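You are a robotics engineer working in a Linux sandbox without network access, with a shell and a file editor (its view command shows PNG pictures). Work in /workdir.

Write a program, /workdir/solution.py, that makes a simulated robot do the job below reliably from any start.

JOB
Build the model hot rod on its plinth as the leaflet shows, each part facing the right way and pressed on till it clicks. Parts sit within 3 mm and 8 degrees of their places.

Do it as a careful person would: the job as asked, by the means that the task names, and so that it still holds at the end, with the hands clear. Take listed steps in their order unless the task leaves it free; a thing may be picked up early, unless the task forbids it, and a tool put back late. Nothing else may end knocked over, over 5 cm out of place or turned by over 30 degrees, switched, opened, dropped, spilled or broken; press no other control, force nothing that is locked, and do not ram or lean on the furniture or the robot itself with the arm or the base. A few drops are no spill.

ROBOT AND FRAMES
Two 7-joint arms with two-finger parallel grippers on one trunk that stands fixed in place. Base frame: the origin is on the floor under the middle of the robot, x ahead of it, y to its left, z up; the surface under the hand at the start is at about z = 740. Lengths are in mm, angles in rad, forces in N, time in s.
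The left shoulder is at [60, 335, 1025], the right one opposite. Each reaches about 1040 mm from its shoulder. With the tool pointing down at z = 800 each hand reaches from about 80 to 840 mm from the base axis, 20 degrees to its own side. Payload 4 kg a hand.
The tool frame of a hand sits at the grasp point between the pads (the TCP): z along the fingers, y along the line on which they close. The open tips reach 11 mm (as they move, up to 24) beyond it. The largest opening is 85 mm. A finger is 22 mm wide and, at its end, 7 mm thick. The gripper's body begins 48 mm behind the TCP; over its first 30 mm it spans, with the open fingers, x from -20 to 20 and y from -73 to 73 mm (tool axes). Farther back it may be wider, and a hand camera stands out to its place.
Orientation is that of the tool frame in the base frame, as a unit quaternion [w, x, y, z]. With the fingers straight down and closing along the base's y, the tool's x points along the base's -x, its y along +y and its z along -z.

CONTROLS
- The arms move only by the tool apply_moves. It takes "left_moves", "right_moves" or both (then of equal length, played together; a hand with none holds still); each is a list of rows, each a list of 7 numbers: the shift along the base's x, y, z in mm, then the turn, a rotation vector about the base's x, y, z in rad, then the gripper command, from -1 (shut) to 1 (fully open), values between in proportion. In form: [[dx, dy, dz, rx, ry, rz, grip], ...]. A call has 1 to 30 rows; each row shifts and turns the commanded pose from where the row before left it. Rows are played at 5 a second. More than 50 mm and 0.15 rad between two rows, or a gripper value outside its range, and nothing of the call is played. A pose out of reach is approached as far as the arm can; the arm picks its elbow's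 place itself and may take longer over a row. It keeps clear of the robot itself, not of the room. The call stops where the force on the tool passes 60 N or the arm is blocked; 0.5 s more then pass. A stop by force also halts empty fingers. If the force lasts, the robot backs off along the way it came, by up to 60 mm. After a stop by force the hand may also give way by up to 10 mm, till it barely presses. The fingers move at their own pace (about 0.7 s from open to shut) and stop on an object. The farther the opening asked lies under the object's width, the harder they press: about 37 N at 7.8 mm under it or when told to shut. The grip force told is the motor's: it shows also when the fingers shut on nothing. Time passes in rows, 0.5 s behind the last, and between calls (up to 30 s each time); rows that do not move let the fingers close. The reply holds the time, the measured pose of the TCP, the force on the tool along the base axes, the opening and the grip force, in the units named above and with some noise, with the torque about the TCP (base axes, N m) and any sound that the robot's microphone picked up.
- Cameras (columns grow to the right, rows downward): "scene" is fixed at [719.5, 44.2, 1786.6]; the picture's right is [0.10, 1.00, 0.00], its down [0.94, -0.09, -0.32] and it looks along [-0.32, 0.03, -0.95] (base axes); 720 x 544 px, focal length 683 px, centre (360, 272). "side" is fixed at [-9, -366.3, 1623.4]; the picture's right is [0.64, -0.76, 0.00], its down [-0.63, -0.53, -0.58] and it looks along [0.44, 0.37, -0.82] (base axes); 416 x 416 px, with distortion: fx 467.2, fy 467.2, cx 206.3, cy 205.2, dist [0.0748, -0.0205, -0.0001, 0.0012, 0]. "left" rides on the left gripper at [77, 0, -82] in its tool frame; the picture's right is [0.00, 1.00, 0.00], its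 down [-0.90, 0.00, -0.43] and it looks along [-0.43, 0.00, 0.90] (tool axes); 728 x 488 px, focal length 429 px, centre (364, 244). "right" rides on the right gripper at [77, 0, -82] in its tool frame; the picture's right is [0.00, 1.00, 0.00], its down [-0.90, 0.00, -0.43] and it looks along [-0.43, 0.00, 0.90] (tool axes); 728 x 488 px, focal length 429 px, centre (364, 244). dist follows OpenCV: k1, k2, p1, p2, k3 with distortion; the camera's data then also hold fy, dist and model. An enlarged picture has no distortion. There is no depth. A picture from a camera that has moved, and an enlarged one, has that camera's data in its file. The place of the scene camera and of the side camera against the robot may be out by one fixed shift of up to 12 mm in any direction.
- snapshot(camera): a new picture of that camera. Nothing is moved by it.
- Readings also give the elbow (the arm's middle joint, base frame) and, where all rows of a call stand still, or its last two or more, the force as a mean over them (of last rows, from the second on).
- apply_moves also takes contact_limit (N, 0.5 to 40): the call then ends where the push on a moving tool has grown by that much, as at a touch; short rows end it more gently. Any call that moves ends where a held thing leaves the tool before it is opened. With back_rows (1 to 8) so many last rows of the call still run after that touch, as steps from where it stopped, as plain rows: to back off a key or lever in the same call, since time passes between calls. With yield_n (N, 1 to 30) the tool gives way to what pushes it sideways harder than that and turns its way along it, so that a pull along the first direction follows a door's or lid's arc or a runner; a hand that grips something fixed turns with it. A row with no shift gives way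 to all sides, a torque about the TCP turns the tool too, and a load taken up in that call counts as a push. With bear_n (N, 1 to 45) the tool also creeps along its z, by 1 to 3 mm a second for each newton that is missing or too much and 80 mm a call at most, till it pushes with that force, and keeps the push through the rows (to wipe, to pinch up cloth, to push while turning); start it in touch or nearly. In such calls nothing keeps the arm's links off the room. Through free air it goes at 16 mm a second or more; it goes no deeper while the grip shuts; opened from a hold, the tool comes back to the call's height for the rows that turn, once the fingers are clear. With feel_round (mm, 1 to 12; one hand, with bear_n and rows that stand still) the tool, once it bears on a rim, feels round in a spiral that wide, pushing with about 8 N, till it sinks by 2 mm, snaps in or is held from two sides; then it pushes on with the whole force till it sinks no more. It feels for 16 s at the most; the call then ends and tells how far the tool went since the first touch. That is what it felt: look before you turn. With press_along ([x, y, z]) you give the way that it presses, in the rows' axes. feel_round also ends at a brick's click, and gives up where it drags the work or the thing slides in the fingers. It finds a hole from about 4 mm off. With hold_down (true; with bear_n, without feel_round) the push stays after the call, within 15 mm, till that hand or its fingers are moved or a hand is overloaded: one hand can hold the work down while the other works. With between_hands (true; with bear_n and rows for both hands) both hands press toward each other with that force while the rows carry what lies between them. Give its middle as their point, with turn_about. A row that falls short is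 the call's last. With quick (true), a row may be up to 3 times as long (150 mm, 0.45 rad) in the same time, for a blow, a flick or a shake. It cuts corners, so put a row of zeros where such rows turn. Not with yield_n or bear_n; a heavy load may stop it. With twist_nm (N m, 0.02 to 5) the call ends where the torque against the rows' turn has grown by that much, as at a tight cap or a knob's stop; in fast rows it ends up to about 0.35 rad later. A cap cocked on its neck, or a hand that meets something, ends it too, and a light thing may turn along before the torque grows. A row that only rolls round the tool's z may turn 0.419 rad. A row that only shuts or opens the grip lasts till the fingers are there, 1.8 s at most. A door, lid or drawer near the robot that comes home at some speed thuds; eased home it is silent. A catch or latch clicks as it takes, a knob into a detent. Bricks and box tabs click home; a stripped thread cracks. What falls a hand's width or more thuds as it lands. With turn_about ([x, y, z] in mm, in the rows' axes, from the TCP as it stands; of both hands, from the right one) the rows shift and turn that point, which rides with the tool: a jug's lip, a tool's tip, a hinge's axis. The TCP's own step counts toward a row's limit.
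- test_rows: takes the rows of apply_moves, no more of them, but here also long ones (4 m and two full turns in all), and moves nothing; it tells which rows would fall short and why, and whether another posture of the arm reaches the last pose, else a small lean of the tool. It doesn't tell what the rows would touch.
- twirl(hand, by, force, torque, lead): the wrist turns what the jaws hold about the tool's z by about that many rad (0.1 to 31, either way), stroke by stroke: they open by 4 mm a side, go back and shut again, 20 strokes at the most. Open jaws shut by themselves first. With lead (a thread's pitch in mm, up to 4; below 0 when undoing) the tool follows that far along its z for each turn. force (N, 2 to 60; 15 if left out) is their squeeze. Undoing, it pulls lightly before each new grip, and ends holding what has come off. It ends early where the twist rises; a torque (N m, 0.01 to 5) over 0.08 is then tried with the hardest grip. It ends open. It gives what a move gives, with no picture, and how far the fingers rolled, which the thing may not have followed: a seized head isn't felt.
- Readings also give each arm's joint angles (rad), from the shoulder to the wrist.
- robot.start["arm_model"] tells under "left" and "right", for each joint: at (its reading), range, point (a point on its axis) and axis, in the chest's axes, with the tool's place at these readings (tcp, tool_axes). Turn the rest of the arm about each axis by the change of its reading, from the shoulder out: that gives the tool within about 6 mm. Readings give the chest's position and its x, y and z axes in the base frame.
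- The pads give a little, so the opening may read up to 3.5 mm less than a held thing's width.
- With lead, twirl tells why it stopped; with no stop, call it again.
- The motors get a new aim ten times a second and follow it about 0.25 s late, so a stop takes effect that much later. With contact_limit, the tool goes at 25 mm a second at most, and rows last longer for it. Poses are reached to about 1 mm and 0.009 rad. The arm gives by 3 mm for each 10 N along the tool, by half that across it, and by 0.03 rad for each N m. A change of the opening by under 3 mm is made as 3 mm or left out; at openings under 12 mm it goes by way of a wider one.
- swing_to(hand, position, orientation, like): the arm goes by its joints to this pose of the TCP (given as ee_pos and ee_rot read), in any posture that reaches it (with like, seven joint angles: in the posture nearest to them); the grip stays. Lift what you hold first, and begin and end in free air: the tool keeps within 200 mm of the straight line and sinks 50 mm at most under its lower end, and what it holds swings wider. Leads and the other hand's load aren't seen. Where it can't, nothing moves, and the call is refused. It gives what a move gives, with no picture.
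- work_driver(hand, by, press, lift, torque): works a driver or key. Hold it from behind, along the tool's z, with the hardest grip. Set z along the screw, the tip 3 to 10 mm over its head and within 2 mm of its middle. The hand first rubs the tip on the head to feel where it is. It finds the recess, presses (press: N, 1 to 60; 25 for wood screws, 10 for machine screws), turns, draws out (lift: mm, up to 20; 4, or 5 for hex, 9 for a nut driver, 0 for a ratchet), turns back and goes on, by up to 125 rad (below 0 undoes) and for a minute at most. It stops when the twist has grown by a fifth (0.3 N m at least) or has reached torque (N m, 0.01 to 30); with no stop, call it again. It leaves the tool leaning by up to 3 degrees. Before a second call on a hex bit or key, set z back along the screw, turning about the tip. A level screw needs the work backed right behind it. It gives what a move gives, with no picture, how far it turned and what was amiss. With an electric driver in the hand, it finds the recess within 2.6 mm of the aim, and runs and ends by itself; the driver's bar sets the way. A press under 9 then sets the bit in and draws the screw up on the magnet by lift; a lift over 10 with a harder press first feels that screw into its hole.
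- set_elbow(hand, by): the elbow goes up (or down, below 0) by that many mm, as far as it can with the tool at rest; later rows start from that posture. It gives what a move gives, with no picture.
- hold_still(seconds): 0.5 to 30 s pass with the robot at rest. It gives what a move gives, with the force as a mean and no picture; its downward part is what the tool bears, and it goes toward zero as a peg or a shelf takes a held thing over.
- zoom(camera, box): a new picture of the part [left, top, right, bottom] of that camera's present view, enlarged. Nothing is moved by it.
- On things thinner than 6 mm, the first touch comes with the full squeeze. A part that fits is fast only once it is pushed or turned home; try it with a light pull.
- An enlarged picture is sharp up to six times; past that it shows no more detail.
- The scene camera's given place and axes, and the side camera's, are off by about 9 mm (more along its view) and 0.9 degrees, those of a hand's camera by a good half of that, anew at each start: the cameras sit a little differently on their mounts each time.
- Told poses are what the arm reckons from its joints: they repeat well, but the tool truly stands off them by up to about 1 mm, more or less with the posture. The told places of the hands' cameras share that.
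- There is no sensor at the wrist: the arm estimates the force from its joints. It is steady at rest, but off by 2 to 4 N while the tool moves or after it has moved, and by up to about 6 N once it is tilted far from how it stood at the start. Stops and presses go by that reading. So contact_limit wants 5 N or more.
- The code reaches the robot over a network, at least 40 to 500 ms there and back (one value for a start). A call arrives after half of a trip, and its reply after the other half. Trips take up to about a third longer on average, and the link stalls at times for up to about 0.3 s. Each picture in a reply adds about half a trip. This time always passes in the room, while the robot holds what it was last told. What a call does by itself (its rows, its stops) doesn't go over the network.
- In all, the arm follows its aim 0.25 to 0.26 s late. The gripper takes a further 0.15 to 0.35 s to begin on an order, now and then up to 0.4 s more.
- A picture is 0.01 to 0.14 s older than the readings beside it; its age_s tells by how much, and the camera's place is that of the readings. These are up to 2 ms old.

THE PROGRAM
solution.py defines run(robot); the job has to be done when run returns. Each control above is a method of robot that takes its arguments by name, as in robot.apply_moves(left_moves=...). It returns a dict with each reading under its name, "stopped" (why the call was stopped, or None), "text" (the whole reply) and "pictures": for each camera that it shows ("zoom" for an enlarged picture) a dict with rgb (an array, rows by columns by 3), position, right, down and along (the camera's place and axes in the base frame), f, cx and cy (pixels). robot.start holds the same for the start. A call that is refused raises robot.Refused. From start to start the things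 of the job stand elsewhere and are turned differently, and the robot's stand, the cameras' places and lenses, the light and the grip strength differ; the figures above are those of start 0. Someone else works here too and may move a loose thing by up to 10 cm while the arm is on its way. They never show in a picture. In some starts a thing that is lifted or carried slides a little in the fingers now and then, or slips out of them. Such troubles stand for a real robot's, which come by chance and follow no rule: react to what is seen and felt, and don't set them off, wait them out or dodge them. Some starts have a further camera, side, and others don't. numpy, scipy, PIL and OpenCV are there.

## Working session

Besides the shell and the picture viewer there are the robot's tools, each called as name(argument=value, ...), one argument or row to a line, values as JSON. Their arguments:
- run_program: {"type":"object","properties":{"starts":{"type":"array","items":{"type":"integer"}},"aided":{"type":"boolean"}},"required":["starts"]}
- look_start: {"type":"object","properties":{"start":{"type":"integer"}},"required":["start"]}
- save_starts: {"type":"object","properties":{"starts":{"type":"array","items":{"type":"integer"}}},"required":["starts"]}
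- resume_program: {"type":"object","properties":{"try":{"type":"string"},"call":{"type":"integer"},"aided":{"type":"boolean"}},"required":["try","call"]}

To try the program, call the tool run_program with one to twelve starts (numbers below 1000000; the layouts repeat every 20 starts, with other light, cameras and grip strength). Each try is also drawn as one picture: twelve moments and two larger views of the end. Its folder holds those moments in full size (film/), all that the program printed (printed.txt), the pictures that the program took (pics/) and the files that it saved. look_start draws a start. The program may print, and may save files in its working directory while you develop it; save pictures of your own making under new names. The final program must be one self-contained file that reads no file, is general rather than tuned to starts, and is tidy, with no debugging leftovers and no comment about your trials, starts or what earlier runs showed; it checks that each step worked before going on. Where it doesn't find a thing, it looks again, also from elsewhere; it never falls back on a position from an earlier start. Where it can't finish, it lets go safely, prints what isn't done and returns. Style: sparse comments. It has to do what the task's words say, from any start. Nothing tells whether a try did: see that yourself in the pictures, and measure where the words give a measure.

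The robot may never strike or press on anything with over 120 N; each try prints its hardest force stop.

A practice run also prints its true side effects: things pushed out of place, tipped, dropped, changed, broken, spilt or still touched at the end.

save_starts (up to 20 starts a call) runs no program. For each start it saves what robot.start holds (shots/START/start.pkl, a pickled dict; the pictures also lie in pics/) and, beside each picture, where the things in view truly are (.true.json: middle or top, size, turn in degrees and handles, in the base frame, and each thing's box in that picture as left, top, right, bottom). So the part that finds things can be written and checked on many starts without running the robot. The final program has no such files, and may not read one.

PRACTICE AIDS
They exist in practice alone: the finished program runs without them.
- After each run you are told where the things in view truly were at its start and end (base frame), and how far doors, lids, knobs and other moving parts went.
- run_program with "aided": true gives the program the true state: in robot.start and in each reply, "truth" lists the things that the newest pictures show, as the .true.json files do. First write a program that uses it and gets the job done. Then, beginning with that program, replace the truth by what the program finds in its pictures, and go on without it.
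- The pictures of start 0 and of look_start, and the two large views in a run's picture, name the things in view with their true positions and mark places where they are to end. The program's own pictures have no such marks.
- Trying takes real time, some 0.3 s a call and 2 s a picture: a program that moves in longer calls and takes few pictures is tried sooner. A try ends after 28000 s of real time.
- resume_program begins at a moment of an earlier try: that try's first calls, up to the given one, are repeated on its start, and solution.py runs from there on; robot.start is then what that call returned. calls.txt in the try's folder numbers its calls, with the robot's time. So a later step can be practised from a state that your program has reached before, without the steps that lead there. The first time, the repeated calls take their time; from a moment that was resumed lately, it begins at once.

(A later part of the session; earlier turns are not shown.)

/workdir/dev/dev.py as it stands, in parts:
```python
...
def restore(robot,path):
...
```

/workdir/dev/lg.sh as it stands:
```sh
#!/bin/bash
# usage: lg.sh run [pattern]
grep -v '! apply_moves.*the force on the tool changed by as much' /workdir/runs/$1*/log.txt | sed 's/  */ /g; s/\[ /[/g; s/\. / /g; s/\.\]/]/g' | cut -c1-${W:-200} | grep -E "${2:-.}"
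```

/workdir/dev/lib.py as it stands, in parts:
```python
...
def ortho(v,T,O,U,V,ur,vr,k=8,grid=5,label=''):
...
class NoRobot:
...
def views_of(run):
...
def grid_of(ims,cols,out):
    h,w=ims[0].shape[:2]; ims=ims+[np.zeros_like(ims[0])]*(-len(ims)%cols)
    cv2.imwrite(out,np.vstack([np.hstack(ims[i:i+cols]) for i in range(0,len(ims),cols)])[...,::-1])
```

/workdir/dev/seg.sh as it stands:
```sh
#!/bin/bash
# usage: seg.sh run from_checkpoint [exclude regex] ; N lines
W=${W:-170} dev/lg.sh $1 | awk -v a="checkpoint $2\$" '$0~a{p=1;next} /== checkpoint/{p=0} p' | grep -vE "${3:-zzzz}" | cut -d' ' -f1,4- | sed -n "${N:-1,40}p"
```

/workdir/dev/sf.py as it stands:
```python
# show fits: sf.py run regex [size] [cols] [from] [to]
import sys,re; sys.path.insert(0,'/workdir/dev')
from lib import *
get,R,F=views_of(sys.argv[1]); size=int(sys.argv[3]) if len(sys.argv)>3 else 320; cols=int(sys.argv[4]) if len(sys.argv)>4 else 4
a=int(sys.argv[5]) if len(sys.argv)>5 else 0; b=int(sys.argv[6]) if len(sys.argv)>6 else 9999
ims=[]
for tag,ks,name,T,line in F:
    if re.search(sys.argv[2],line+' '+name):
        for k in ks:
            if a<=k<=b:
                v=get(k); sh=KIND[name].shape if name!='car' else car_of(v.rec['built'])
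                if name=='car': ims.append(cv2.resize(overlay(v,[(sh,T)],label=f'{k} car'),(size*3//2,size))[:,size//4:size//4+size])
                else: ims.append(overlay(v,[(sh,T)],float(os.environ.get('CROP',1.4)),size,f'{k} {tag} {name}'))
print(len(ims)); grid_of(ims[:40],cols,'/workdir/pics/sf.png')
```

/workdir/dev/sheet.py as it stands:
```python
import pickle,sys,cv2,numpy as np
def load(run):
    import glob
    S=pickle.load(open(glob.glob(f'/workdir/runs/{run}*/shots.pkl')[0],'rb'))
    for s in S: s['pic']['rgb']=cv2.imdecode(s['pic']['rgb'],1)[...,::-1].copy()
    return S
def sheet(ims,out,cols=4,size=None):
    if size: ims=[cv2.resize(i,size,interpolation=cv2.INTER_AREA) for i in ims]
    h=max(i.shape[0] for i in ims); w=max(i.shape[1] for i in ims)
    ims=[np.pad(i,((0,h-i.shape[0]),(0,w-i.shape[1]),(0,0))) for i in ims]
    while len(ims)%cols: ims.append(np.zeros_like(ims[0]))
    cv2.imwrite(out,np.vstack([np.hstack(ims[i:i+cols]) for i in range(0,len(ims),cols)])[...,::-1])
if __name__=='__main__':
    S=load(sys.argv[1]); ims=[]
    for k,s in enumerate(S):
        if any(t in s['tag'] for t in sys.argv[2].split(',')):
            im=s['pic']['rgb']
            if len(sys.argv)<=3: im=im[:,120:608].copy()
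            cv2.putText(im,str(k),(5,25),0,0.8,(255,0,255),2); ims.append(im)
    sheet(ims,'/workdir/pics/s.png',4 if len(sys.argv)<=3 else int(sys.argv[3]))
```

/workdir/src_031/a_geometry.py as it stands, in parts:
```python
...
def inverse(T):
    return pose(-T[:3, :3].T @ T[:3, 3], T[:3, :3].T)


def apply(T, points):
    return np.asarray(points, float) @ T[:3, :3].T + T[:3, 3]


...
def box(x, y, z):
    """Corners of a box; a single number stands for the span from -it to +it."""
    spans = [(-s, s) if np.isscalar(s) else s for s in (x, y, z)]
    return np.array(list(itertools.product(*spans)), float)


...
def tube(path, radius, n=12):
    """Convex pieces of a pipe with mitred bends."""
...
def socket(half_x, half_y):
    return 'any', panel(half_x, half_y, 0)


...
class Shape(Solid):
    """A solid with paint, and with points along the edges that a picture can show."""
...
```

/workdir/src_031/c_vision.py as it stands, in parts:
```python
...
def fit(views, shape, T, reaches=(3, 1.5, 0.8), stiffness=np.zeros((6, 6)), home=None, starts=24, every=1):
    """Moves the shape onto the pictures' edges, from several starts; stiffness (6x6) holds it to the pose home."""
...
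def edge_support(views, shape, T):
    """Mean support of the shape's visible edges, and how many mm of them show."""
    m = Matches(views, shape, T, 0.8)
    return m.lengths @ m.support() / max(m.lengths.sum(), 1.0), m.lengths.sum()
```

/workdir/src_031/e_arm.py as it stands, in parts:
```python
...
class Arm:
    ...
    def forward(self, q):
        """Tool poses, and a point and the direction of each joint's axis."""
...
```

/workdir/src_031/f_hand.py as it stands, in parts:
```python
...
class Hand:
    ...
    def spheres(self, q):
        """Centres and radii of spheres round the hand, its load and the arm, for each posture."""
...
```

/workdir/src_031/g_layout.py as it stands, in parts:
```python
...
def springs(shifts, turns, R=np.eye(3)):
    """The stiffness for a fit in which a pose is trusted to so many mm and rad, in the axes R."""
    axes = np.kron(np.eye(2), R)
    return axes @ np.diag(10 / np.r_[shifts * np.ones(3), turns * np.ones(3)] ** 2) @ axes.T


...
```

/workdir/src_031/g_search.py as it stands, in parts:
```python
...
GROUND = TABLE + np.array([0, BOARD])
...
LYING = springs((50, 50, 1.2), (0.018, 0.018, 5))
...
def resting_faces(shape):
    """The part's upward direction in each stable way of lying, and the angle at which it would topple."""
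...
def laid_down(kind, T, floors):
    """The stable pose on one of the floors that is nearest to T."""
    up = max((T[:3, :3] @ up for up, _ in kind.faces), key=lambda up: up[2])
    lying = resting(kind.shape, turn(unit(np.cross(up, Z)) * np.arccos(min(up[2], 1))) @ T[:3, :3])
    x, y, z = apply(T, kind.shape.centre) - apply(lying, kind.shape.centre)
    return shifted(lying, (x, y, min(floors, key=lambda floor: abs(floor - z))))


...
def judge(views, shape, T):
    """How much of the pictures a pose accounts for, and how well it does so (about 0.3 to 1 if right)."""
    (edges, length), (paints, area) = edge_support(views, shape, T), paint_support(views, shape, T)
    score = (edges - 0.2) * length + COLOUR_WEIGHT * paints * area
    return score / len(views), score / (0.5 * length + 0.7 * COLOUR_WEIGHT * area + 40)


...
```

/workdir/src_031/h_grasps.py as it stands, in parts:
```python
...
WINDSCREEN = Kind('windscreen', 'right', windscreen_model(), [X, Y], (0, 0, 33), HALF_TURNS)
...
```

View /workdir/pics/sf.png

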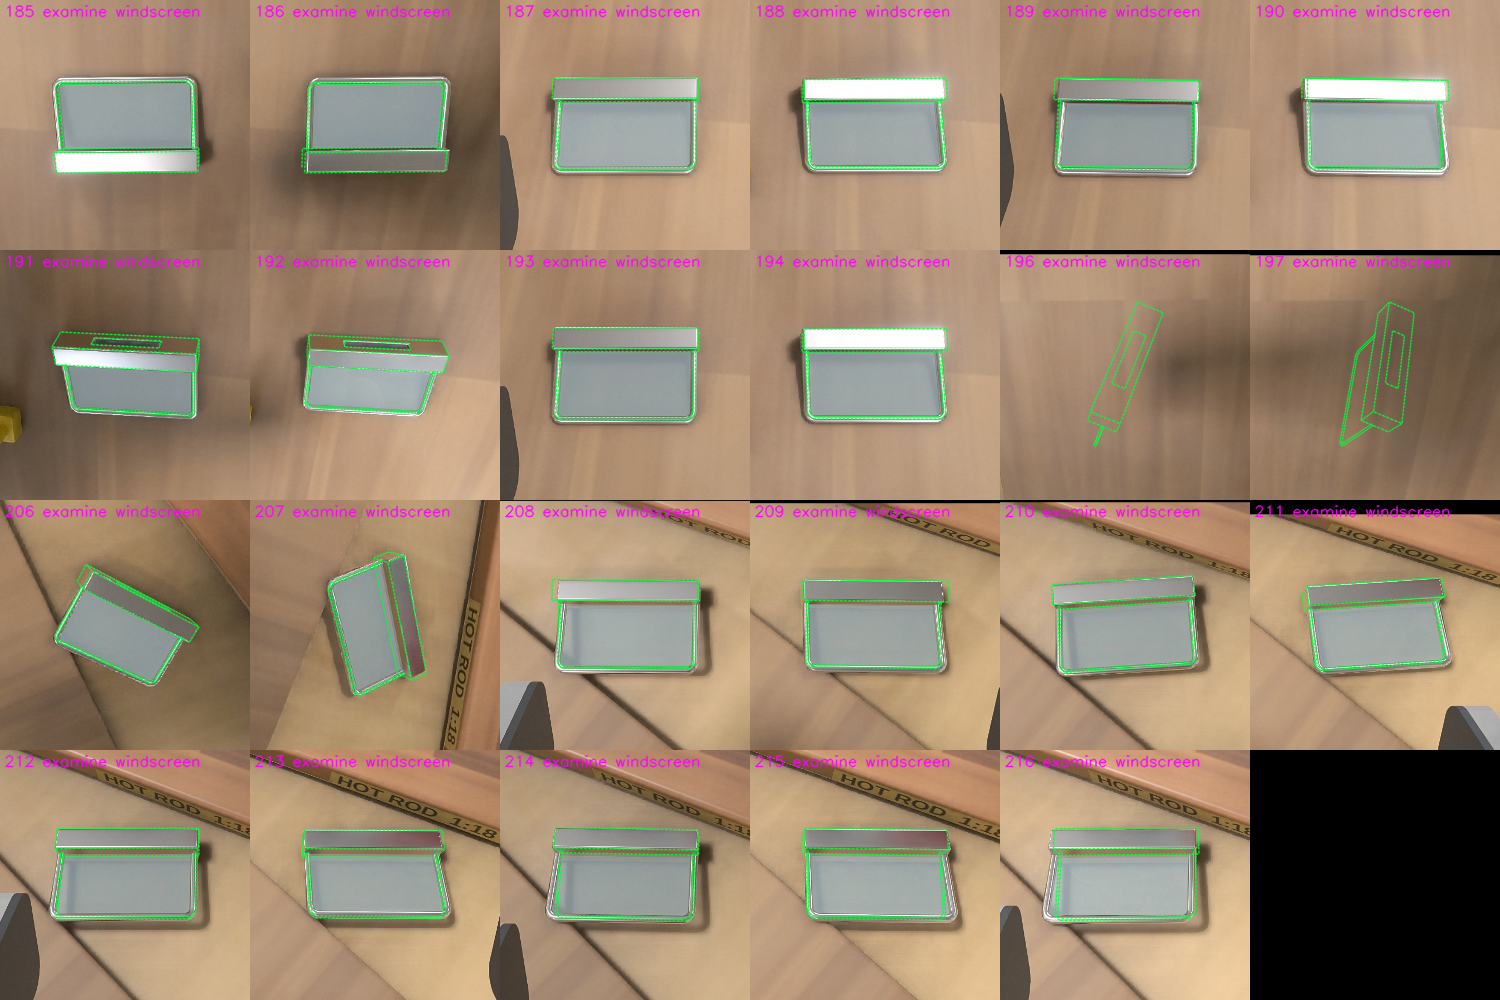

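```bash
cd /workdir; sed -n '/^class Shape/,/^class Assembly/p' src/a_geometry.py; cat > /tmp/t33.py <<'E'
exec(open('/workdir/dev/lib.py').read())
ims=[]
for run in ['031_start38','031_start37','031_start24','030_start10','030_start13','030_start16']:
    get,R,F=views_of(run)
    ex=[f for f in F if f[0]=='examine' and f[2]=='windscreen']; ho=[f for f in F if f[0]=='hold' and f[2]=='windscreen']
    for f in (ex[0],ho[-1]):
        v=get(f[1][0]); ims.append(ortho(v,f[3],(0,0,0),(0,1,0),(0,0,1),(0,32),(-3,37),k=8,grid=5,label=run[4:]+f[0]))
grid_of(ims,6,'/workdir/pics/t.png')
E
python3 /tmp/t33.py
```

```text
class Shape(Solid):
    """A solid with paint, and with points along the edges that a picture can show."""

    def __init__(self, painted, decals=(), step=1.5):
        super().__init__([piece for _, piece in painted])
        self.paints = np.array([paint for paint, _ in painted], object)
        self.step, self.opaque = step, self.paints != 'glass'
        outlines = [outline for _, outline in decals]
        self.nodes = np.vstack([self.corners, *outlines])
        first = np.cumsum([0] + [len(p) for p in self.pieces])
        edges = [(first[i] + a, first[i] + b, i, n, m) for i, a, b, n, m in self.hull_edges()]
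        at = first[-1]
        for outline in outlines:
            edges += [(at + k, at + (k + 1) % len(outline), -1, X, -X) for k in range(len(outline))]
            at += len(outline)
        a, b, owner, n1, n2 = (np.array(v) for v in zip(*edges))
        length = np.linalg.norm(self.nodes[b] - self.nodes[a], axis=1)
        count = np.maximum(np.round(length / step), 1).astype(int)
        k = np.repeat(np.arange(len(a)), count)
        t = (np.concatenate([np.arange(c) for c in count]) + 0.5) / count[k]
        points = self.nodes[a[k]] * (1 - t[:, None]) + self.nodes[b[k]] * t[:, None]
        tangents = unit(self.nodes[b[k]] - self.nodes[a[k]])
        crease = (n1[k] * n2[k]).sum(1) < np.cos(0.6)
        keep = (self.piece_distances(points)[self.opaque].min(0) > -0.1) & (self.opaque[owner[k]] | (owner[k] < 0))
        keep &= ~(crease & self.is_seam(points, tangents) & (owner[k] >= 0))
        k = k[keep]
        self.edge_points, self.tangents, self.crease = points[keep], tangents[keep], crease[keep]
        self.faces, self.lengths, self.edge_owner = (n1[k], n2[k]), (length / count)[k], owner[k]
        self.anchors = a[k], b[k], t[keep]
        self.spots, self.spot_normals, owners = self.surface(1.3 * step)
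        self.spot_paints = self.paints[owners]
        for paint, outline in decals:
            if paint:
                normal = unit(np.cross(outline[1] - outline[0], outline[2] - outline[0]))
                slab = Solid([np.vstack([outline - 0.3 * normal, outline + 0.3 * normal])])
                self.spot_paints[slab.distance(self.spots) < 0] = paint

    def is_seam(self, points, tangents):
        """Where two pieces of one paint meet flush, or a pipe goes on, there is no edge to see."""
        u = unit(np.cross(tangents, [0.53, 0.71, 0.46]))
        v = np.cross(tangents, u)
        inside = np.array([self.piece_distances(points + 0.2 * (np.cos(a) * u + np.sin(a) * v)) < 0
                           for a in np.arange(12) * np.pi / 6]) & self.opaque[:, None]
        touched, filled = inside.any(0), inside.any(1).sum(0)
        paints = sum(touched[self.paints == paint].any(0).astype(int) for paint in set(self.paints))
        return (filled == 12) | ((touched.sum(0) > 1) & (abs(filled - 6) <= 1) & (paints == 1))

    def seen_edges(self, eye):
        """Indices of the edge points that show from the eye (given in the shape's frame)."""
        rays = eye - self.edge_points
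        a, b = ((rays * n).sum(1) > 0 for n in self.faces)
        k = np.flatnonzero((a != b) | (self.crease & a))
        k = k[abs((unit(rays[k]) * self.tangents[k]).sum(1)) < 0.96]
        return k[~self.hides(self.edge_points[k], eye)]

    def seen_spots(self, eye):
        """Indices of the surface points that show from the eye, and the area that each stands for."""
        facing = (unit(eye - self.spots) * self.spot_normals).sum(1)
        k = np.flatnonzero(facing > 0.1)
        k = k[~self.hides(self.spots[k], eye)]
        return k, facing[k] * (1.15 * self.step) ** 2


class Assembly(Shape):
```

View /workdir/pics/t.png

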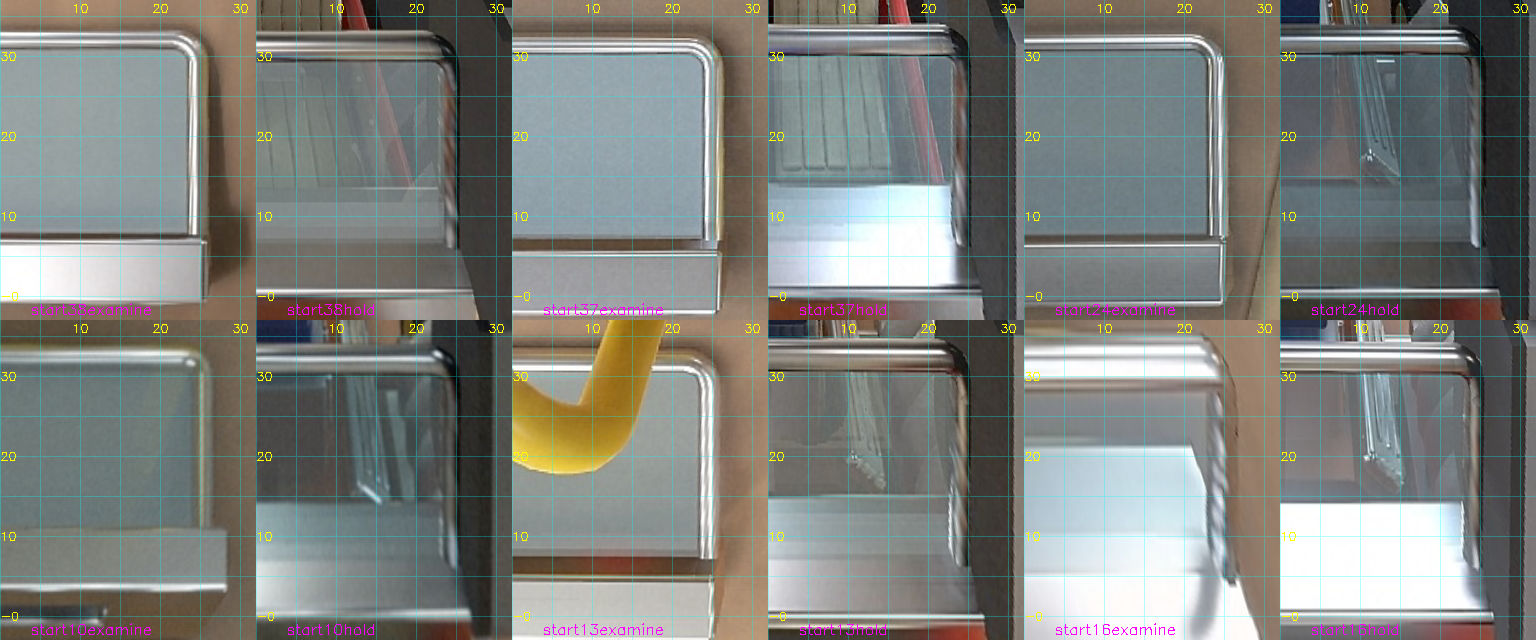

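```bash
cd /workdir; cat > /tmp/t34.py <<'E'
exec(open('/workdir/dev/lib.py').read())
def model(width,height,radii,corner=1.5,foot=7.4,fw=25.7,fd=5.4):
    side = np.array([(0, width, foot), (0, width, height - corner), (0, width - corner, height)])
    path = np.vstack([side, side[::-1] * [1, -1, 1]])
    faint = [('glass', box(1 / 2, width - 1, (foot, height - 1)))]
    return Shape([('steel', piece) for piece in [box(fd, fw, (0, foot)), *tube(path, radii)]] + faint, [socket(2.5, 12.3)])
cases=[];holds=[]
for d in sorted(glob.glob('/workdir/runs/03[01]_*')):
    get,R,F=views_of(os.path.basename(d)+'/')
    ex=[f for f in F if f[0]=='examine' and f[2]=='windscreen']; ho=[f for f in F if f[0]=='hold' and f[2]=='windscreen']
    for f in ex[:2]:
        if abs(f[3][2,0])>0.9 and abs(apply(f[3],WINDSCREEN.shape.corners)[:,2].min()-748)<3: cases.append(([get(k) for k in f[1]],f[3],d[-2:]))
    if ho: holds.append(([get(ho[-1][1][0])],ho[-1][3]))
print(len(cases),len(holds))
class K: pass
for args in [(24.3,31.2,0.4),(24.4,32,1.1),(24.4,32,0.8),(24.3,31.6,1.1),(24.4,32.3,1.2),(24.2,31.8,0.9),(24.6,32.2,1.3)]:
    sh=model(*args); k=K(); k.shape=sh; k.faces=WINDSCREEN.faces
    E=[];Q=[];Hh=[]
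    for views,T,n in cases:
        L=fit(views,sh,laid_down(k,T,GROUND),stiffness=LYING); Fr=fit(views,sh,L); Fr2=fit(views,sh,T)
        Fr=max((Fr,Fr2),key=lambda T:judge(views,sh,T)[0])
        E.append(np.degrees(np.arcsin(Fr[2,2])-np.arcsin(L[2,2]))); Q.append((judge(views,sh,L)[1],judge(views,sh,Fr)[1])); Hh.append(Fr[2,3]-L[2,3])
    HQ=[judge(v,sh,fit(v,sh,T,(2,1,0.6)))[1] for v,T in holds]
    print(args,'tilt mean %.1f rms %.1f'%(np.mean(E),np.sqrt(np.mean(np.square(E)))),'dz %.1f rms %.1f'%(np.mean(Hh),np.sqrt(np.mean(np.square(Hh)))),'q',np.mean(Q,0),np.min(Q,0),'hold q',np.mean(HQ).round(2),np.min(HQ).round(2))
E
time python3 /tmp/t34.py
```

```text
12 14
(24.3, 31.2, 0.4) tilt mean -4.2 rms 5.8 dz 2.6 rms 2.9 q [0.91 0.98] [0.78 0.84] hold q 0.85 0.67
(24.4, 32, 1.1) tilt mean -6.2 rms 7.3 dz 3.0 rms 3.7 q [0.9  0.95] [0.72 0.77] hold q 0.88 0.79
(24.4, 32, 0.8) tilt mean -5.6 rms 7.0 dz 3.5 rms 3.9 q [0.91 0.98] [0.75 0.79] hold q 0.9 0.73
(24.3, 31.6, 1.1) tilt mean -4.3 rms 5.6 dz 2.9 rms 3.3 q [0.89 0.97] [0.74 0.78] hold q 0.87 0.8
(24.4, 32.3, 1.2) tilt mean -5.6 rms 7.2 dz 2.1 rms 3.0 q [0.86 0.93] [0.71 0.78] hold q 0.89 0.81
(24.2, 31.8, 0.9) tilt mean -5.3 rms 6.5 dz 3.1 rms 3.4 q [0.9  0.97] [0.77 0.79] hold q 0.9 0.78
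(24.6, 32.2, 1.3) tilt mean -6.5 rms 7.4 dz 2.3 rms 2.9 q [0.85 0.91] [0.71 0.77] hold q 0.89 0.83
real	0m9.285s
user	0m9.360s
sys	0m0.582s
```

```bash
cd /workdir; cat > /tmp/t35.py <<'E'
exec(open('/tmp/t34.py').read().split('class K')[0])
class K: pass
def ev(args):
    sh=model(*args); k=K(); k.shape=sh; k.faces=resting_faces(sh)
    E=[];Q=[];Hh=[]
    for views,T,n in cases:
        L=fit(views,sh,laid_down(k,T,GROUND),stiffness=springs((50,50,0.2),(0.003,0.003,5))); Fr=fit(views,sh,L); Fr2=fit(views,sh,T)
        Fr=max((Fr,Fr2),key=lambda T:judge(views,sh,T)[0])
        E.append(np.degrees(np.arcsin(Fr[2,2])-np.arcsin(L[2,2]))); Q.append((edge_support(views,sh,L)[0],edge_support(views,sh,Fr)[0])); Hh.append(Fr[2,3]-L[2,3])
    HQ=[edge_support(v,sh,fit(v,sh,T,(2,1,0.6)))[0] for v,T in holds]
    print(args,'tilt mean %.1f rms %.1f'%(np.mean(E),np.sqrt(np.mean(np.square(E)))),'dz %.1f rms %.1f'%(np.mean(Hh),np.sqrt(np.mean(np.square(Hh)))),'q',(np.mean(Q,0)*100).round(1),'hold q',np.mean(HQ).round(3))
base=[24.3,31.8,1.0,1.5,7.4,25.7,5.4]
ev(base)
for i,vals in ((4,(6.6,7.0,7.8,8.2)),(5,(24.9,25.3,26.1)),(6,(4.6,5.0,5.8,6.2)),(0,(23.9,24.7)),(1,(31.3,32.3))):
    for v in vals: a=list(base); a[i]=v; ev(a)
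ims=[]
for views,T,n in cases[:8:2]+cases[8:10]:
    L=fit(views,WINDSCREEN.shape,laid_down(WINDSCREEN,T,GROUND),stiffness=springs((50,50,0.2),(0.003,0.003,5)))
    s=np.sign(L[2,0])
    for v in views: ims.append(ortho(v,L,(5.4*s,0,0),(0,1,0),(0,0,1),(-31,31),(-5,13),k=12,grid=5,label=n+' eye '+str(apply(inverse(L),v.eye).round())))
grid_of(ims,2,'/workdir/pics/t.png')
E
time python3 /tmp/t35.py
```

```text
12 14
[24.3, 31.8, 1.0, 1.5, 7.4, 25.7, 5.4] tilt mean -4.8 rms 6.2 dz 3.5 rms 4.1 q [63.4 69. ] hold q 0.728
[24.3, 31.8, 1.0, 1.5, 6.6, 25.7, 5.4] tilt mean -3.9 rms 4.8 dz 2.4 rms 2.9 q [60.4 65.4] hold q 0.69
[24.3, 31.8, 1.0, 1.5, 7.0, 25.7, 5.4] tilt mean -4.3 rms 5.4 dz 3.0 rms 3.3 q [63.1 68.3] hold q 0.727
[24.3, 31.8, 1.0, 1.5, 7.8, 25.7, 5.4] tilt mean -3.2 rms 5.2 dz 2.9 rms 3.5 q [63.5 68.5] hold q 0.704
[24.3, 31.8, 1.0, 1.5, 8.2, 25.7, 5.4] tilt mean -5.7 rms 8.5 dz 3.6 rms 4.3 q [58.2 66.2] hold q 0.68
[24.3, 31.8, 1.0, 1.5, 7.4, 24.9, 5.4] tilt mean -4.8 rms 5.9 dz 3.4 rms 3.6 q [62.1 69.5] hold q 0.715
[24.3, 31.8, 1.0, 1.5, 7.4, 25.3, 5.4] tilt mean -4.4 rms 5.8 dz 3.2 rms 3.5 q [63.3 70.2] hold q 0.732
[24.3, 31.8, 1.0, 1.5, 7.4, 26.1, 5.4] tilt mean -5.1 rms 6.4 dz 3.7 rms 4.1 q [62.2 67.4] hold q 0.717
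[24.3, 31.8, 1.0, 1.5, 7.4, 25.7, 4.6] tilt mean -7.0 rms 7.7 dz 4.8 rms 5.2 q [60.8 69.2] hold q 0.675
[24.3, 31.8, 1.0, 1.5, 7.4, 25.7, 5.0] tilt mean -5.5 rms 6.7 dz 4.2 rms 4.7 q [62.2 68.6] hold q 0.692
[24.3, 31.8, 1.0, 1.5, 7.4, 25.7, 5.8] tilt mean -3.5 rms 5.5 dz 2.4 rms 3.1 q [63.7 68.8] hold q 0.672
[24.3, 31.8, 1.0, 1.5, 7.4, 25.7, 6.2] tilt mean -2.9 rms 5.0 dz 1.8 rms 2.6 q [63.2 68.3] hold q 0.632
[23.9, 31.8, 1.0, 1.5, 7.4, 25.7, 5.4] tilt mean -4.6 rms 6.0 dz 3.2 rms 3.9 q [59.9 67.4] hold q 0.718
[24.7, 31.8, 1.0, 1.5, 7.4, 25.7, 5.4] tilt mean -4.8 rms 6.2 dz 3.2 rms 3.9 q [63.2 69.2] hold q 0.725
[24.3, 31.3, 1.0, 1.5, 7.4, 25.7, 5.4] tilt mean -2.8 rms 4.9 dz 3.2 rms 3.7 q [61.4 68.8] hold q 0.726
[24.3, 32.3, 1.0, 1.5, 7.4, 25.7, 5.4] tilt mean -4.3 rms 5.8 dz 2.0 rms 2.6 q [63.2 68.6] hold q 0.731
real	0m18.233s
user	0m20.164s
sys	0m0.403s
```

View /workdir/pics/t.png

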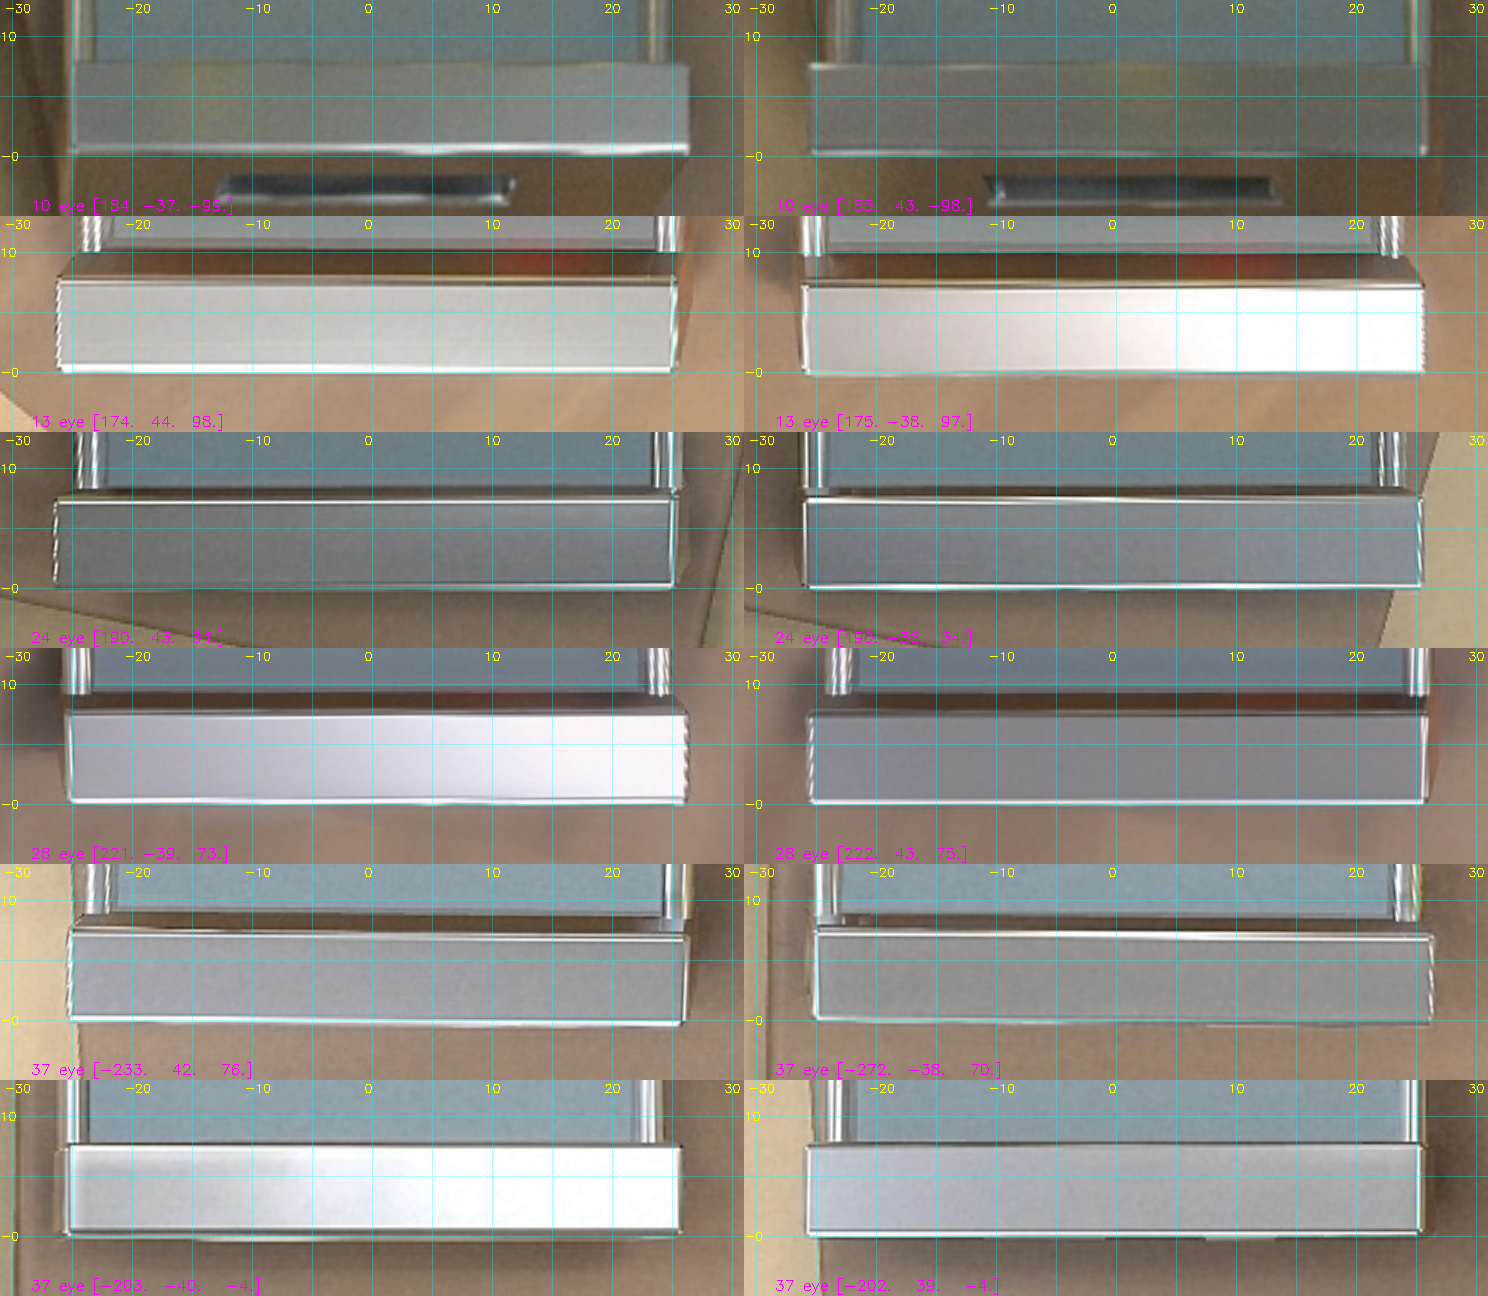

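```bash
cd /workdir; N=1,34 W=165 dev/seg.sh 031_start26 m0 'car |off |MISSED|fed|refused' | cut -c1-165;  N=1,7 W=165 dev/seg.sh 031_start27 m7 'car |off |MISSED|fed|refused'; N=1,7 W=165 dev/seg.sh 031_start28 m7 'car |off |MISSED|fed|refused';  N=1,12 W=165 dev/seg.sh 031_start38 m5 'car |off |MISSED|fed|refused|carry'
```

```text
134 v22 plan narrow wheel left 16.68 up [1 -0 -0] tilt 14.77 w 39.90 room 12.00 None
141 v24 examine narrow wheel 1.02 (1.79 0.10) (301 301 301 301 273)
141 v24 plan narrow wheel left 16.33 up [1 0 -0] tilt 14.91 w 39.90 room 12.00 None
146 v24 grip 39.10 39.90 37.60 [-2.9 -1.4 1.4]
148 v24 carry 3 [-125 109 127] [-20 296 157]
151 v24 ! swing_to stopped (left hand): the held thing left the tool; the commanded pose is now the measured one 
151 v24 TROUBLE the left arm was stopped: stopped (left hand): the held thing left the tool; the commanded pose is now the measured one
238 v28 found narrow wheel [180.1 272 754 ][1 -70 -1]
245 v30 examine narrow wheel 0.42 (7.78 3.09) (93 48 45 35 34)
245 v30 plan narrow wheel left 21.77 up [0.98 -0 0.18] tilt 27.40 w 39.90 room 12.00 None
253 v32 examine narrow wheel 0.71 (28.29 0.88) (170 161 123 114 26)
253 v32 plan narrow wheel left 16.35 up [0.77 0 -0.64] tilt 32.52 w 39.90 room 12.00 None
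260 v34 examine narrow wheel 0.66 (10.36 0.05) (151 130 125 90 87)
260 v34 plan narrow wheel left 13.91 up [0.74 0 -0.68] tilt 35.08 w 39.90 room 12.00 None
265 v34 grip 0.00 39.90 21.30 [0.3 0.2 -0.1]
266 v34 TROUBLE the narrow wheel is not in the grip
270 v34 plan narrow wheel left 13.49 up [0.74 0 -0.68] tilt 35.08 w 39.90 room 12.00 None
277 v36 examine narrow wheel 0.74 (23.03 0.05) (189 170 159 152 51)
277 v36 plan narrow wheel left 23.61 up [0.73 0 -0.68] tilt 35.24 w 39.90 room 12.00 [1 0 0]
285 v38 examine narrow wheel 0.68 (17.76 3.11) (160 152 84 83 82)
285 v38 plan narrow wheel left 22.17 up [0.99 -0 0.13] tilt 37.67 w 39.90 room 12.00 [1 0 0]
290 v38 grip 0.00 39.90 30.30 [-1.5 2 -0.2]
291 v38 TROUBLE the narrow wheel is not in the grip
295 v38 plan narrow wheel left 22.42 up [0.99 -0 0.13] tilt 37.67 w 39.90 room 12.00 [1 0 0]
302 v40 examine narrow wheel 0.61 (35.98 0.07) (127 122 119 113 93)
302 v40 plan narrow wheel left 25.78 up [0.98 0 0.18] tilt 25.54 w 39.90 room 12.00 None
309 v42 examine narrow wheel 0.70 (2.25 0.21) (169 163 160 157 146)
309 v42 plan narrow wheel left 28.78 up [1 0 0.02] tilt 31.41 w 39.51 room 12.00 [1 0 0]
314 v42 grip 0.00 39.51 30.50 [-1.1 1 2.3]
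315 v42 TROUBLE the narrow wheel is not in the grip
319 v42 plan narrow wheel left 28.81 up [1 -0 0.02] tilt 31.41 w 39.51 room 12.00 [1 0 0]
326 v44 examine narrow wheel 0.75 (32.81 0.10) (178 173 153 150 90)
326 v44 plan narrow wheel left 22.72 up [0.99 0 0.1 ] tilt 35.81 w 39.90 room 12.00 [1 0 0]
334 v46 examine narrow wheel 0.75 (20.23 0.08) (178 171 167 93 76)
505 v83 plan blower left 7.79 up [-0 0 1] tilt 0.21 w 19.80 room 12.00 None
513 v85 examine blower 0.82 (0.87 0.00) (316 315 290 290 280)
513 v85 plan blower left 7.66 up [-0 -0 1] tilt 0.03 w 19.80 room 12.00 None
518 v85 grip 0.00 19.80 31.30 [0.5 1.8 -0.7]
519 v85 TROUBLE the blower is not in the grip
523 v85 plan blower left 7.67 up [-0 -0 1] tilt 0.03 w 19.80 room 12.00 None
530 v87 examine blower -0.09 (18.10 2.84) (-21 -28 -32 -38 -42)
520 v84 plan blower left 6.51 up [-0.16 -0.17 0.97] tilt 13.64 w 19.80 room 7.89 None
528 v86 examine blower 0.79 (1.51 0.06) (285 284 254 242 214)
528 v86 plan blower left 6.68 up [-0.19 -0.22 0.96] tilt 16.68 w 19.80 room 5.47 None
533 v86 grip 0.00 19.80 35.60 [0.5 0.6 0.3]
534 v86 TROUBLE the blower is not in the grip
538 v86 plan blower left 6.79 up [-0.19 -0.22 0.96] tilt 16.68 w 19.80 room 5.47 None
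545 v88 examine blower 0.15 (10.19 2.53) (46 46 38 20 9)
381 v62 plan exhaust left 28.16 up [-0 -0.99 -0.17] tilt 69.91 w 33.80 room 3.76 [0 0 1]
389 v64 examine exhaust 0.77 (0.52 0.01) (431 383 383 263 253)
389 v64 plan exhaust left 28.18 up [0 -0.99 -0.17] tilt 69.82 w 33.80 room 3.28 [0 0 1]
394 v64 grip 33.90 33.80 36.80 [1.6 -0.7 -0.5]
400 v65 hold [0.29 0.61 0.62 0.67] 1 [0.09 0.7 0.19] [0.2 -0.15 -0.12]
405 v65 plan exhaust left 5.66 up [0 0 1] tilt 0.00 w 31.10 room 12.00 None
413 v67 examine exhaust 0.68 (0.77 0.01) (312 288 136 111 80)
413 v67 plan exhaust left 5.53 up [-0 0 1] tilt 0.14 w 31.10 room 12.00 None
418 v67 grip 0.00 31.10 29.20 [1.5 -0.3 -0.2]
419 v67 TROUBLE the exhaust is not in the grip
423 v67 plan exhaust left 5.55 up [-0 0 1] tilt 0.14 w 31.10 room 12.00 None
430 v69 examine exhaust -0.30 (21.97 3.12) (-58 -60 -69 -73 -83)
```

```bash
cd /workdir; CROP=3.5 python3 dev/sf.py 031_start26 'examine narrow' 250 6 22 40; W=150 dev/lg.sh 031_start26 'found narrow|checkpoint m[12]$' | cut -d' ' -f1,4-; python3 - <<'E'
exec(open('/workdir/dev/lib.py').read())
get,R,F=views_of('031_start26')
print([ (f[1][0],f[3][:3,3].round().tolist()) for f in F if f[0]=='examine' and 'narrow' in f[2]])
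E
```

```text
15
91 v18 found narrow wheel [252.5 312.9 766.4][8 -90 17]
91 v18 found narrow wheel [266.9 222.9 766 ][-117 -11 -115]
238 v28 found narrow wheel [180.1 272 754 ][1 -70 -1]
461 v64 == checkpoint m1
652 v80 found narrow wheel [228.9 340 747.9][-7 -0 24]
768 v95 == checkpoint m2
[(22, [252.0, 314.0, 768.0]), (28, [174.0, 276.0, 759.0]), (30, [163.0, 251.0, 758.0]), (32, [167.0, 260.0, 762.0]), (34, [161.0, 239.0, 756.0]), (36, [178.0, 239.0, 767.0]), (38, [175.0, 214.0, 741.0]), (40, [175.0, 214.0, 740.0]), (42, [177.0, 237.0, 763.0]), (44, [181.0, 221.0, 774.0]), (46, [176.0, 232.0, 768.0]), (48, [177.0, 245.0, 752.0]), (50, [175.0, 246.0, 753.0]), (52, [175.0, 261.0, 741.0]), (54, [174.0, 262.0, 733.0]), (56, [268.0, 223.0, 768.0]), (64, [175.0, 285.0, 760.0]), (66, [166.0, 295.0, 752.0]), (68, [187.0, 329.0, 765.0]), (70, [175.0, 363.0, 757.0]), (80, [227.0, 340.0, 750.0]), (82, [227.0, 341.0, 748.0]), (84, [228.0, 341.0, 750.0]), (87, [418.0, -430.0, 760.0])]
```

View /workdir/pics/sf.png

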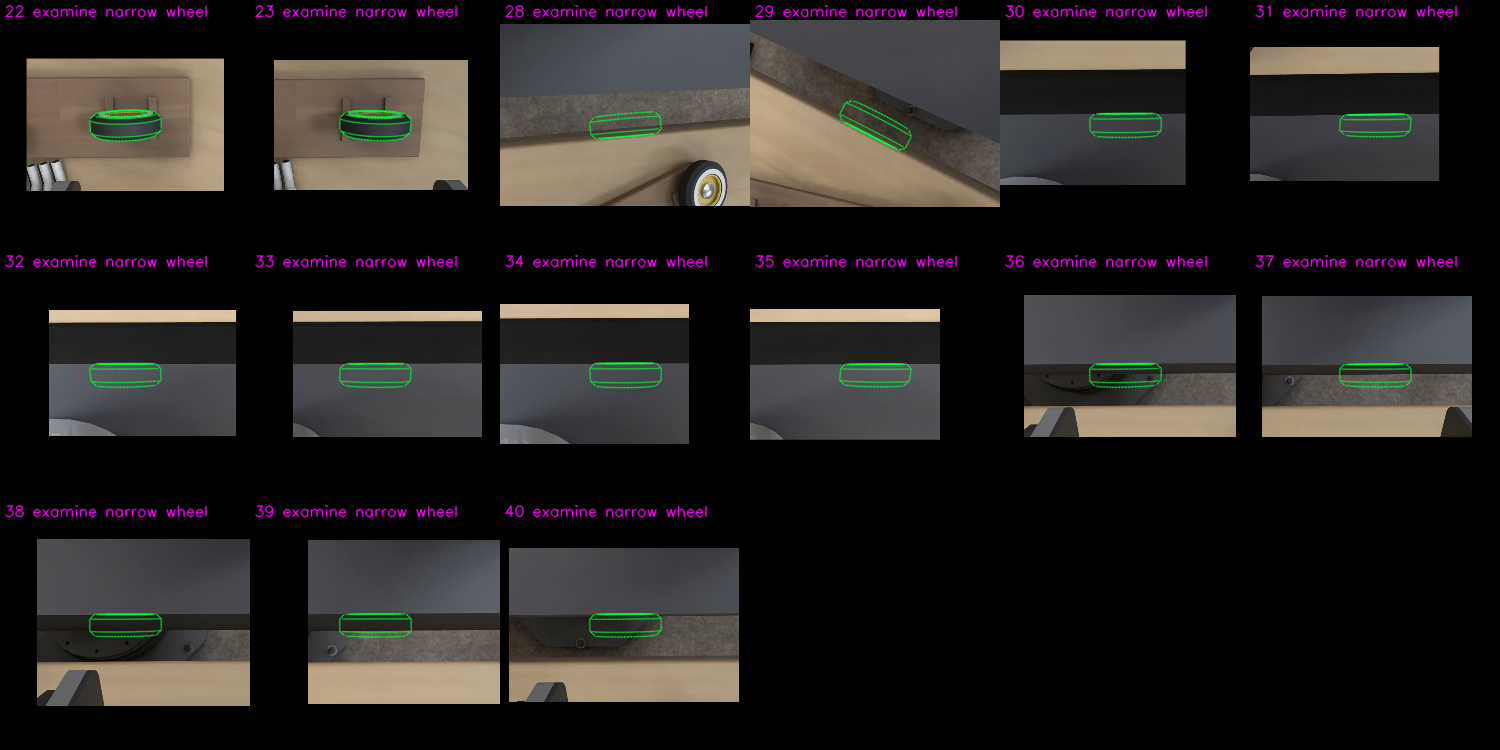

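```bash
cd /workdir; cat > /tmp/t36.py <<'E'
exec(open('/workdir/dev/lib.py').read())
import re
for d in sorted(glob.glob('/workdir/runs/0[23]*_*')):
    if not os.path.exists(d+'/log.txt') or not os.path.exists(d+'/state_m0.pkl'): continue
    L=[l for l in open(d+'/log.txt') if ' refused ' in l]
    if not L: continue
    try: c=restore(NoRobot(),d+'/state_m0.pkl')
    except Exception as e: continue
    seen=set()
    for l in L:
        a,b=[np.array(x.split(),float) for x in re.findall(r'\[(.*?)\]',l)]
        if tuple(b) in seen: continue
        seen.add(tuple(b)); out=[]
        for h in c.hands.values():
            for q in (a,b):
                T,j,_=h.arm.forward(q); cen,r=h.spheres(q); n=len(r)-12+3
                if T[0,2,2]<-0.5 and 740<T[0,2,3]<1300:
                    k=(cen[0,:n,0]-r[:n]).argmin(); out.append(h.name[0]+' tcp'+str(T[0,:3,3].round().astype(int))+' wr'+str(j[0,5].round().astype(int))+' back'+str((cen[0,k]-r[k]*X).round().astype(int)))
        print(d[-11:],' | '.join(out)[:230])
E
python3 /tmp/t36.py | tail -32; python3 -c "
import cv2
a=cv2.imread('/workdir/start0/pics/000_scene.png'); cv2.imwrite('/workdir/pics/t.png',a)"
```

```text
/026_start4 l tcp[ 310  145 1117] wr[ 163   41 1369] back[  14   75 1362] | l tcp[ 304  105 1070] wr[ 164  -23 1314] back[  17   17 1317] | r tcp[ 310 -145 1117] wr[ 163  -42 1369] back[  14  -76 1362] | r tcp[ 304 -105 1070] wr[ 164   23 131
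/026_start6 l tcp[ 356  -18 1141] wr[ 281  -20 1441] back[ 197   79 1435] | r tcp[ 356   19 1141] wr[ 281   20 1441] back[ 198  -79 1435]
/026_start6 l tcp[456 225 899] wr[ 456  227 1208] back[ 328  246 1276] | r tcp[ 457 -225  899] wr[ 456 -227 1208] back[ 328 -246 1276]
/026_start7 l tcp[620 -77 919] wr[ 579  -76 1226] back[ 452   -6 1237] | r tcp[620  77 919] wr[ 579   77 1226] back[ 453    6 1237]
/026_start8 l tcp[433 488 870] wr[ 308  701 1057] back[ 201  677 1142] | r tcp[ 433 -488  870] wr[ 308 -701 1057] back[ 201 -677 1142]
/026_start9 
030_start13 
031_start24 l tcp[ 307  146 1115] wr[ 163   41 1368] back[  14   75 1362] | l tcp[ 304  105 1070] wr[ 163  -23 1314] back[  16   16 1316] | r tcp[ 307 -146 1115] wr[ 163  -41 1368] back[  14  -75 1362] | r tcp[ 304 -105 1070] wr[ 163   23 131
031_start24 l tcp[368 208 859] wr[ 367  168 1166] back[ 267  211 1249] | r tcp[ 368 -208  860] wr[ 367 -168 1166] back[ 267 -211 1249]
031_start26 l tcp[ 313  145 1119] wr[ 165   39 1369] back[  15   68 1358] | l tcp[ 305  106 1071] wr[ 163  -23 1314] back[  14   12 1312] | r tcp[ 313 -145 1119] wr[ 165  -38 1369] back[  15  -68 1358] | r tcp[ 305 -105 1071] wr[ 163   24 131
031_start26 l tcp[ 158  263 1001] wr[ 143  199 1304] back[  47  267 1100] | l tcp[ 164  274 1006] wr[ 107  233 1307] back[  42  291 1093] | r tcp[ 158 -263 1001] wr[ 143 -199 1304] back[  47 -267 1100] | r tcp[ 164 -274 1006] wr[ 107 -233 130
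031_start26 l tcp[ 178  323 1013] wr[ 118  169 1275] back[  51  290 1089] | l tcp[ 168  292 1008] wr[ 117  292 1314] back[ -14  356 1332] | r tcp[ 178 -322 1013] wr[ 118 -168 1275] back[  51 -289 1089] | r tcp[ 168 -292 1008] wr[ 117 -292 131
031_start26 l tcp[ 160  308 1013] wr[ 108  350 1315] back[ -41  384 1324] | l tcp[ 163  309 1004] wr[ 107  351 1306] back[ -41  385 1318] | r tcp[ 160 -308 1013] wr[ 108 -350 1315] back[ -41 -384 1324] | r tcp[ 163 -308 1004] wr[ 108 -350 130
031_start26 l tcp[121 276 895] wr[ 311  252 1138] back[  90  253 1022] | l tcp[217 316 876] wr[ 273  421 1161] back[133 385 970] | r tcp[ 121 -275  895] wr[ 311 -251 1138] back[  90 -253 1022] | r tcp[ 217 -315  876] wr[ 274 -421 1162] back[ 
031_start26 l tcp[ 286 -214  907] wr[ 277 -216 1216] back[ 188 -126 1253] | l tcp[ 158 -283  863] wr[ 159 -285 1173] back[  48 -284  963] | r tcp[286 214 907] wr[ 277  217 1216] back[ 188  126 1253] | r tcp[158 284 863] wr[ 159  285 1173] bac
031_start26 l tcp[  73  258 1005] wr[ 149   71 1240] back[ -10  187 1098] | l tcp[  93  312 1005] wr[  38  269 1307] back[ -29  328 1093] | r tcp[  73 -258 1005] wr[ 149  -71 1240] back[ -10 -187 1098] | r tcp[  93 -312 1005] wr[  38 -269 130
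031_start26 l tcp[  21  232 1025] wr[  99  221 1324] back[ -51  268 1140] | l tcp[  93  347 1005] wr[  36  387 1307] back[-112  421 1289] | r tcp[  21 -232 1025] wr[  99 -220 1324] back[ -51 -268 1141] | r tcp[  93 -347 1006] wr[  37 -387 130
031_start26 l tcp[ 28 238 995] wr[  90  150 1285] back[ -59  189 1099] | l tcp[  94  329 1006] wr[  48  330 1312] back[ -61  243 1307] | r tcp[  29 -237  995] wr[  90 -149 1285] back[ -59 -189 1099] | r tcp[  95 -328 1006] wr[  48 -329 1312] 
031_start26 l tcp[ 28 113 989] wr[ 129   96 1282] back[ -44  121 1111] | l tcp[ 311  147 1072] wr[ 170   19 1316] back[ 100  113 1358] | r tcp[  28 -113  989] wr[ 129  -96 1282] back[ -44 -121 1111] | r tcp[ 311 -147 1072] wr[ 170  -19 1316] 
031_start26 l tcp[ 275 -187  924] wr[ 332   60 1102] back[198 -71 952] | l tcp[250 -24 864] wr[ 196   39 1162] back[135  30 996] | r tcp[275 188 924] wr[ 332  -59 1102] back[198  72 952] | r tcp[250  24 864] wr[ 196  -38 1162] back[135 -30 99
031_start39 l tcp[ 365  164 1108] wr[ 224   50 1359] back[  71   67 1355] | l tcp[ 363  124 1072] wr[ 220   -5 1314] back[  68   19 1316] | r tcp[ 365 -164 1108] wr[ 224  -50 1359] back[  71  -67 1355] | r tcp[ 363 -124 1072] wr[ 220    5 131
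```

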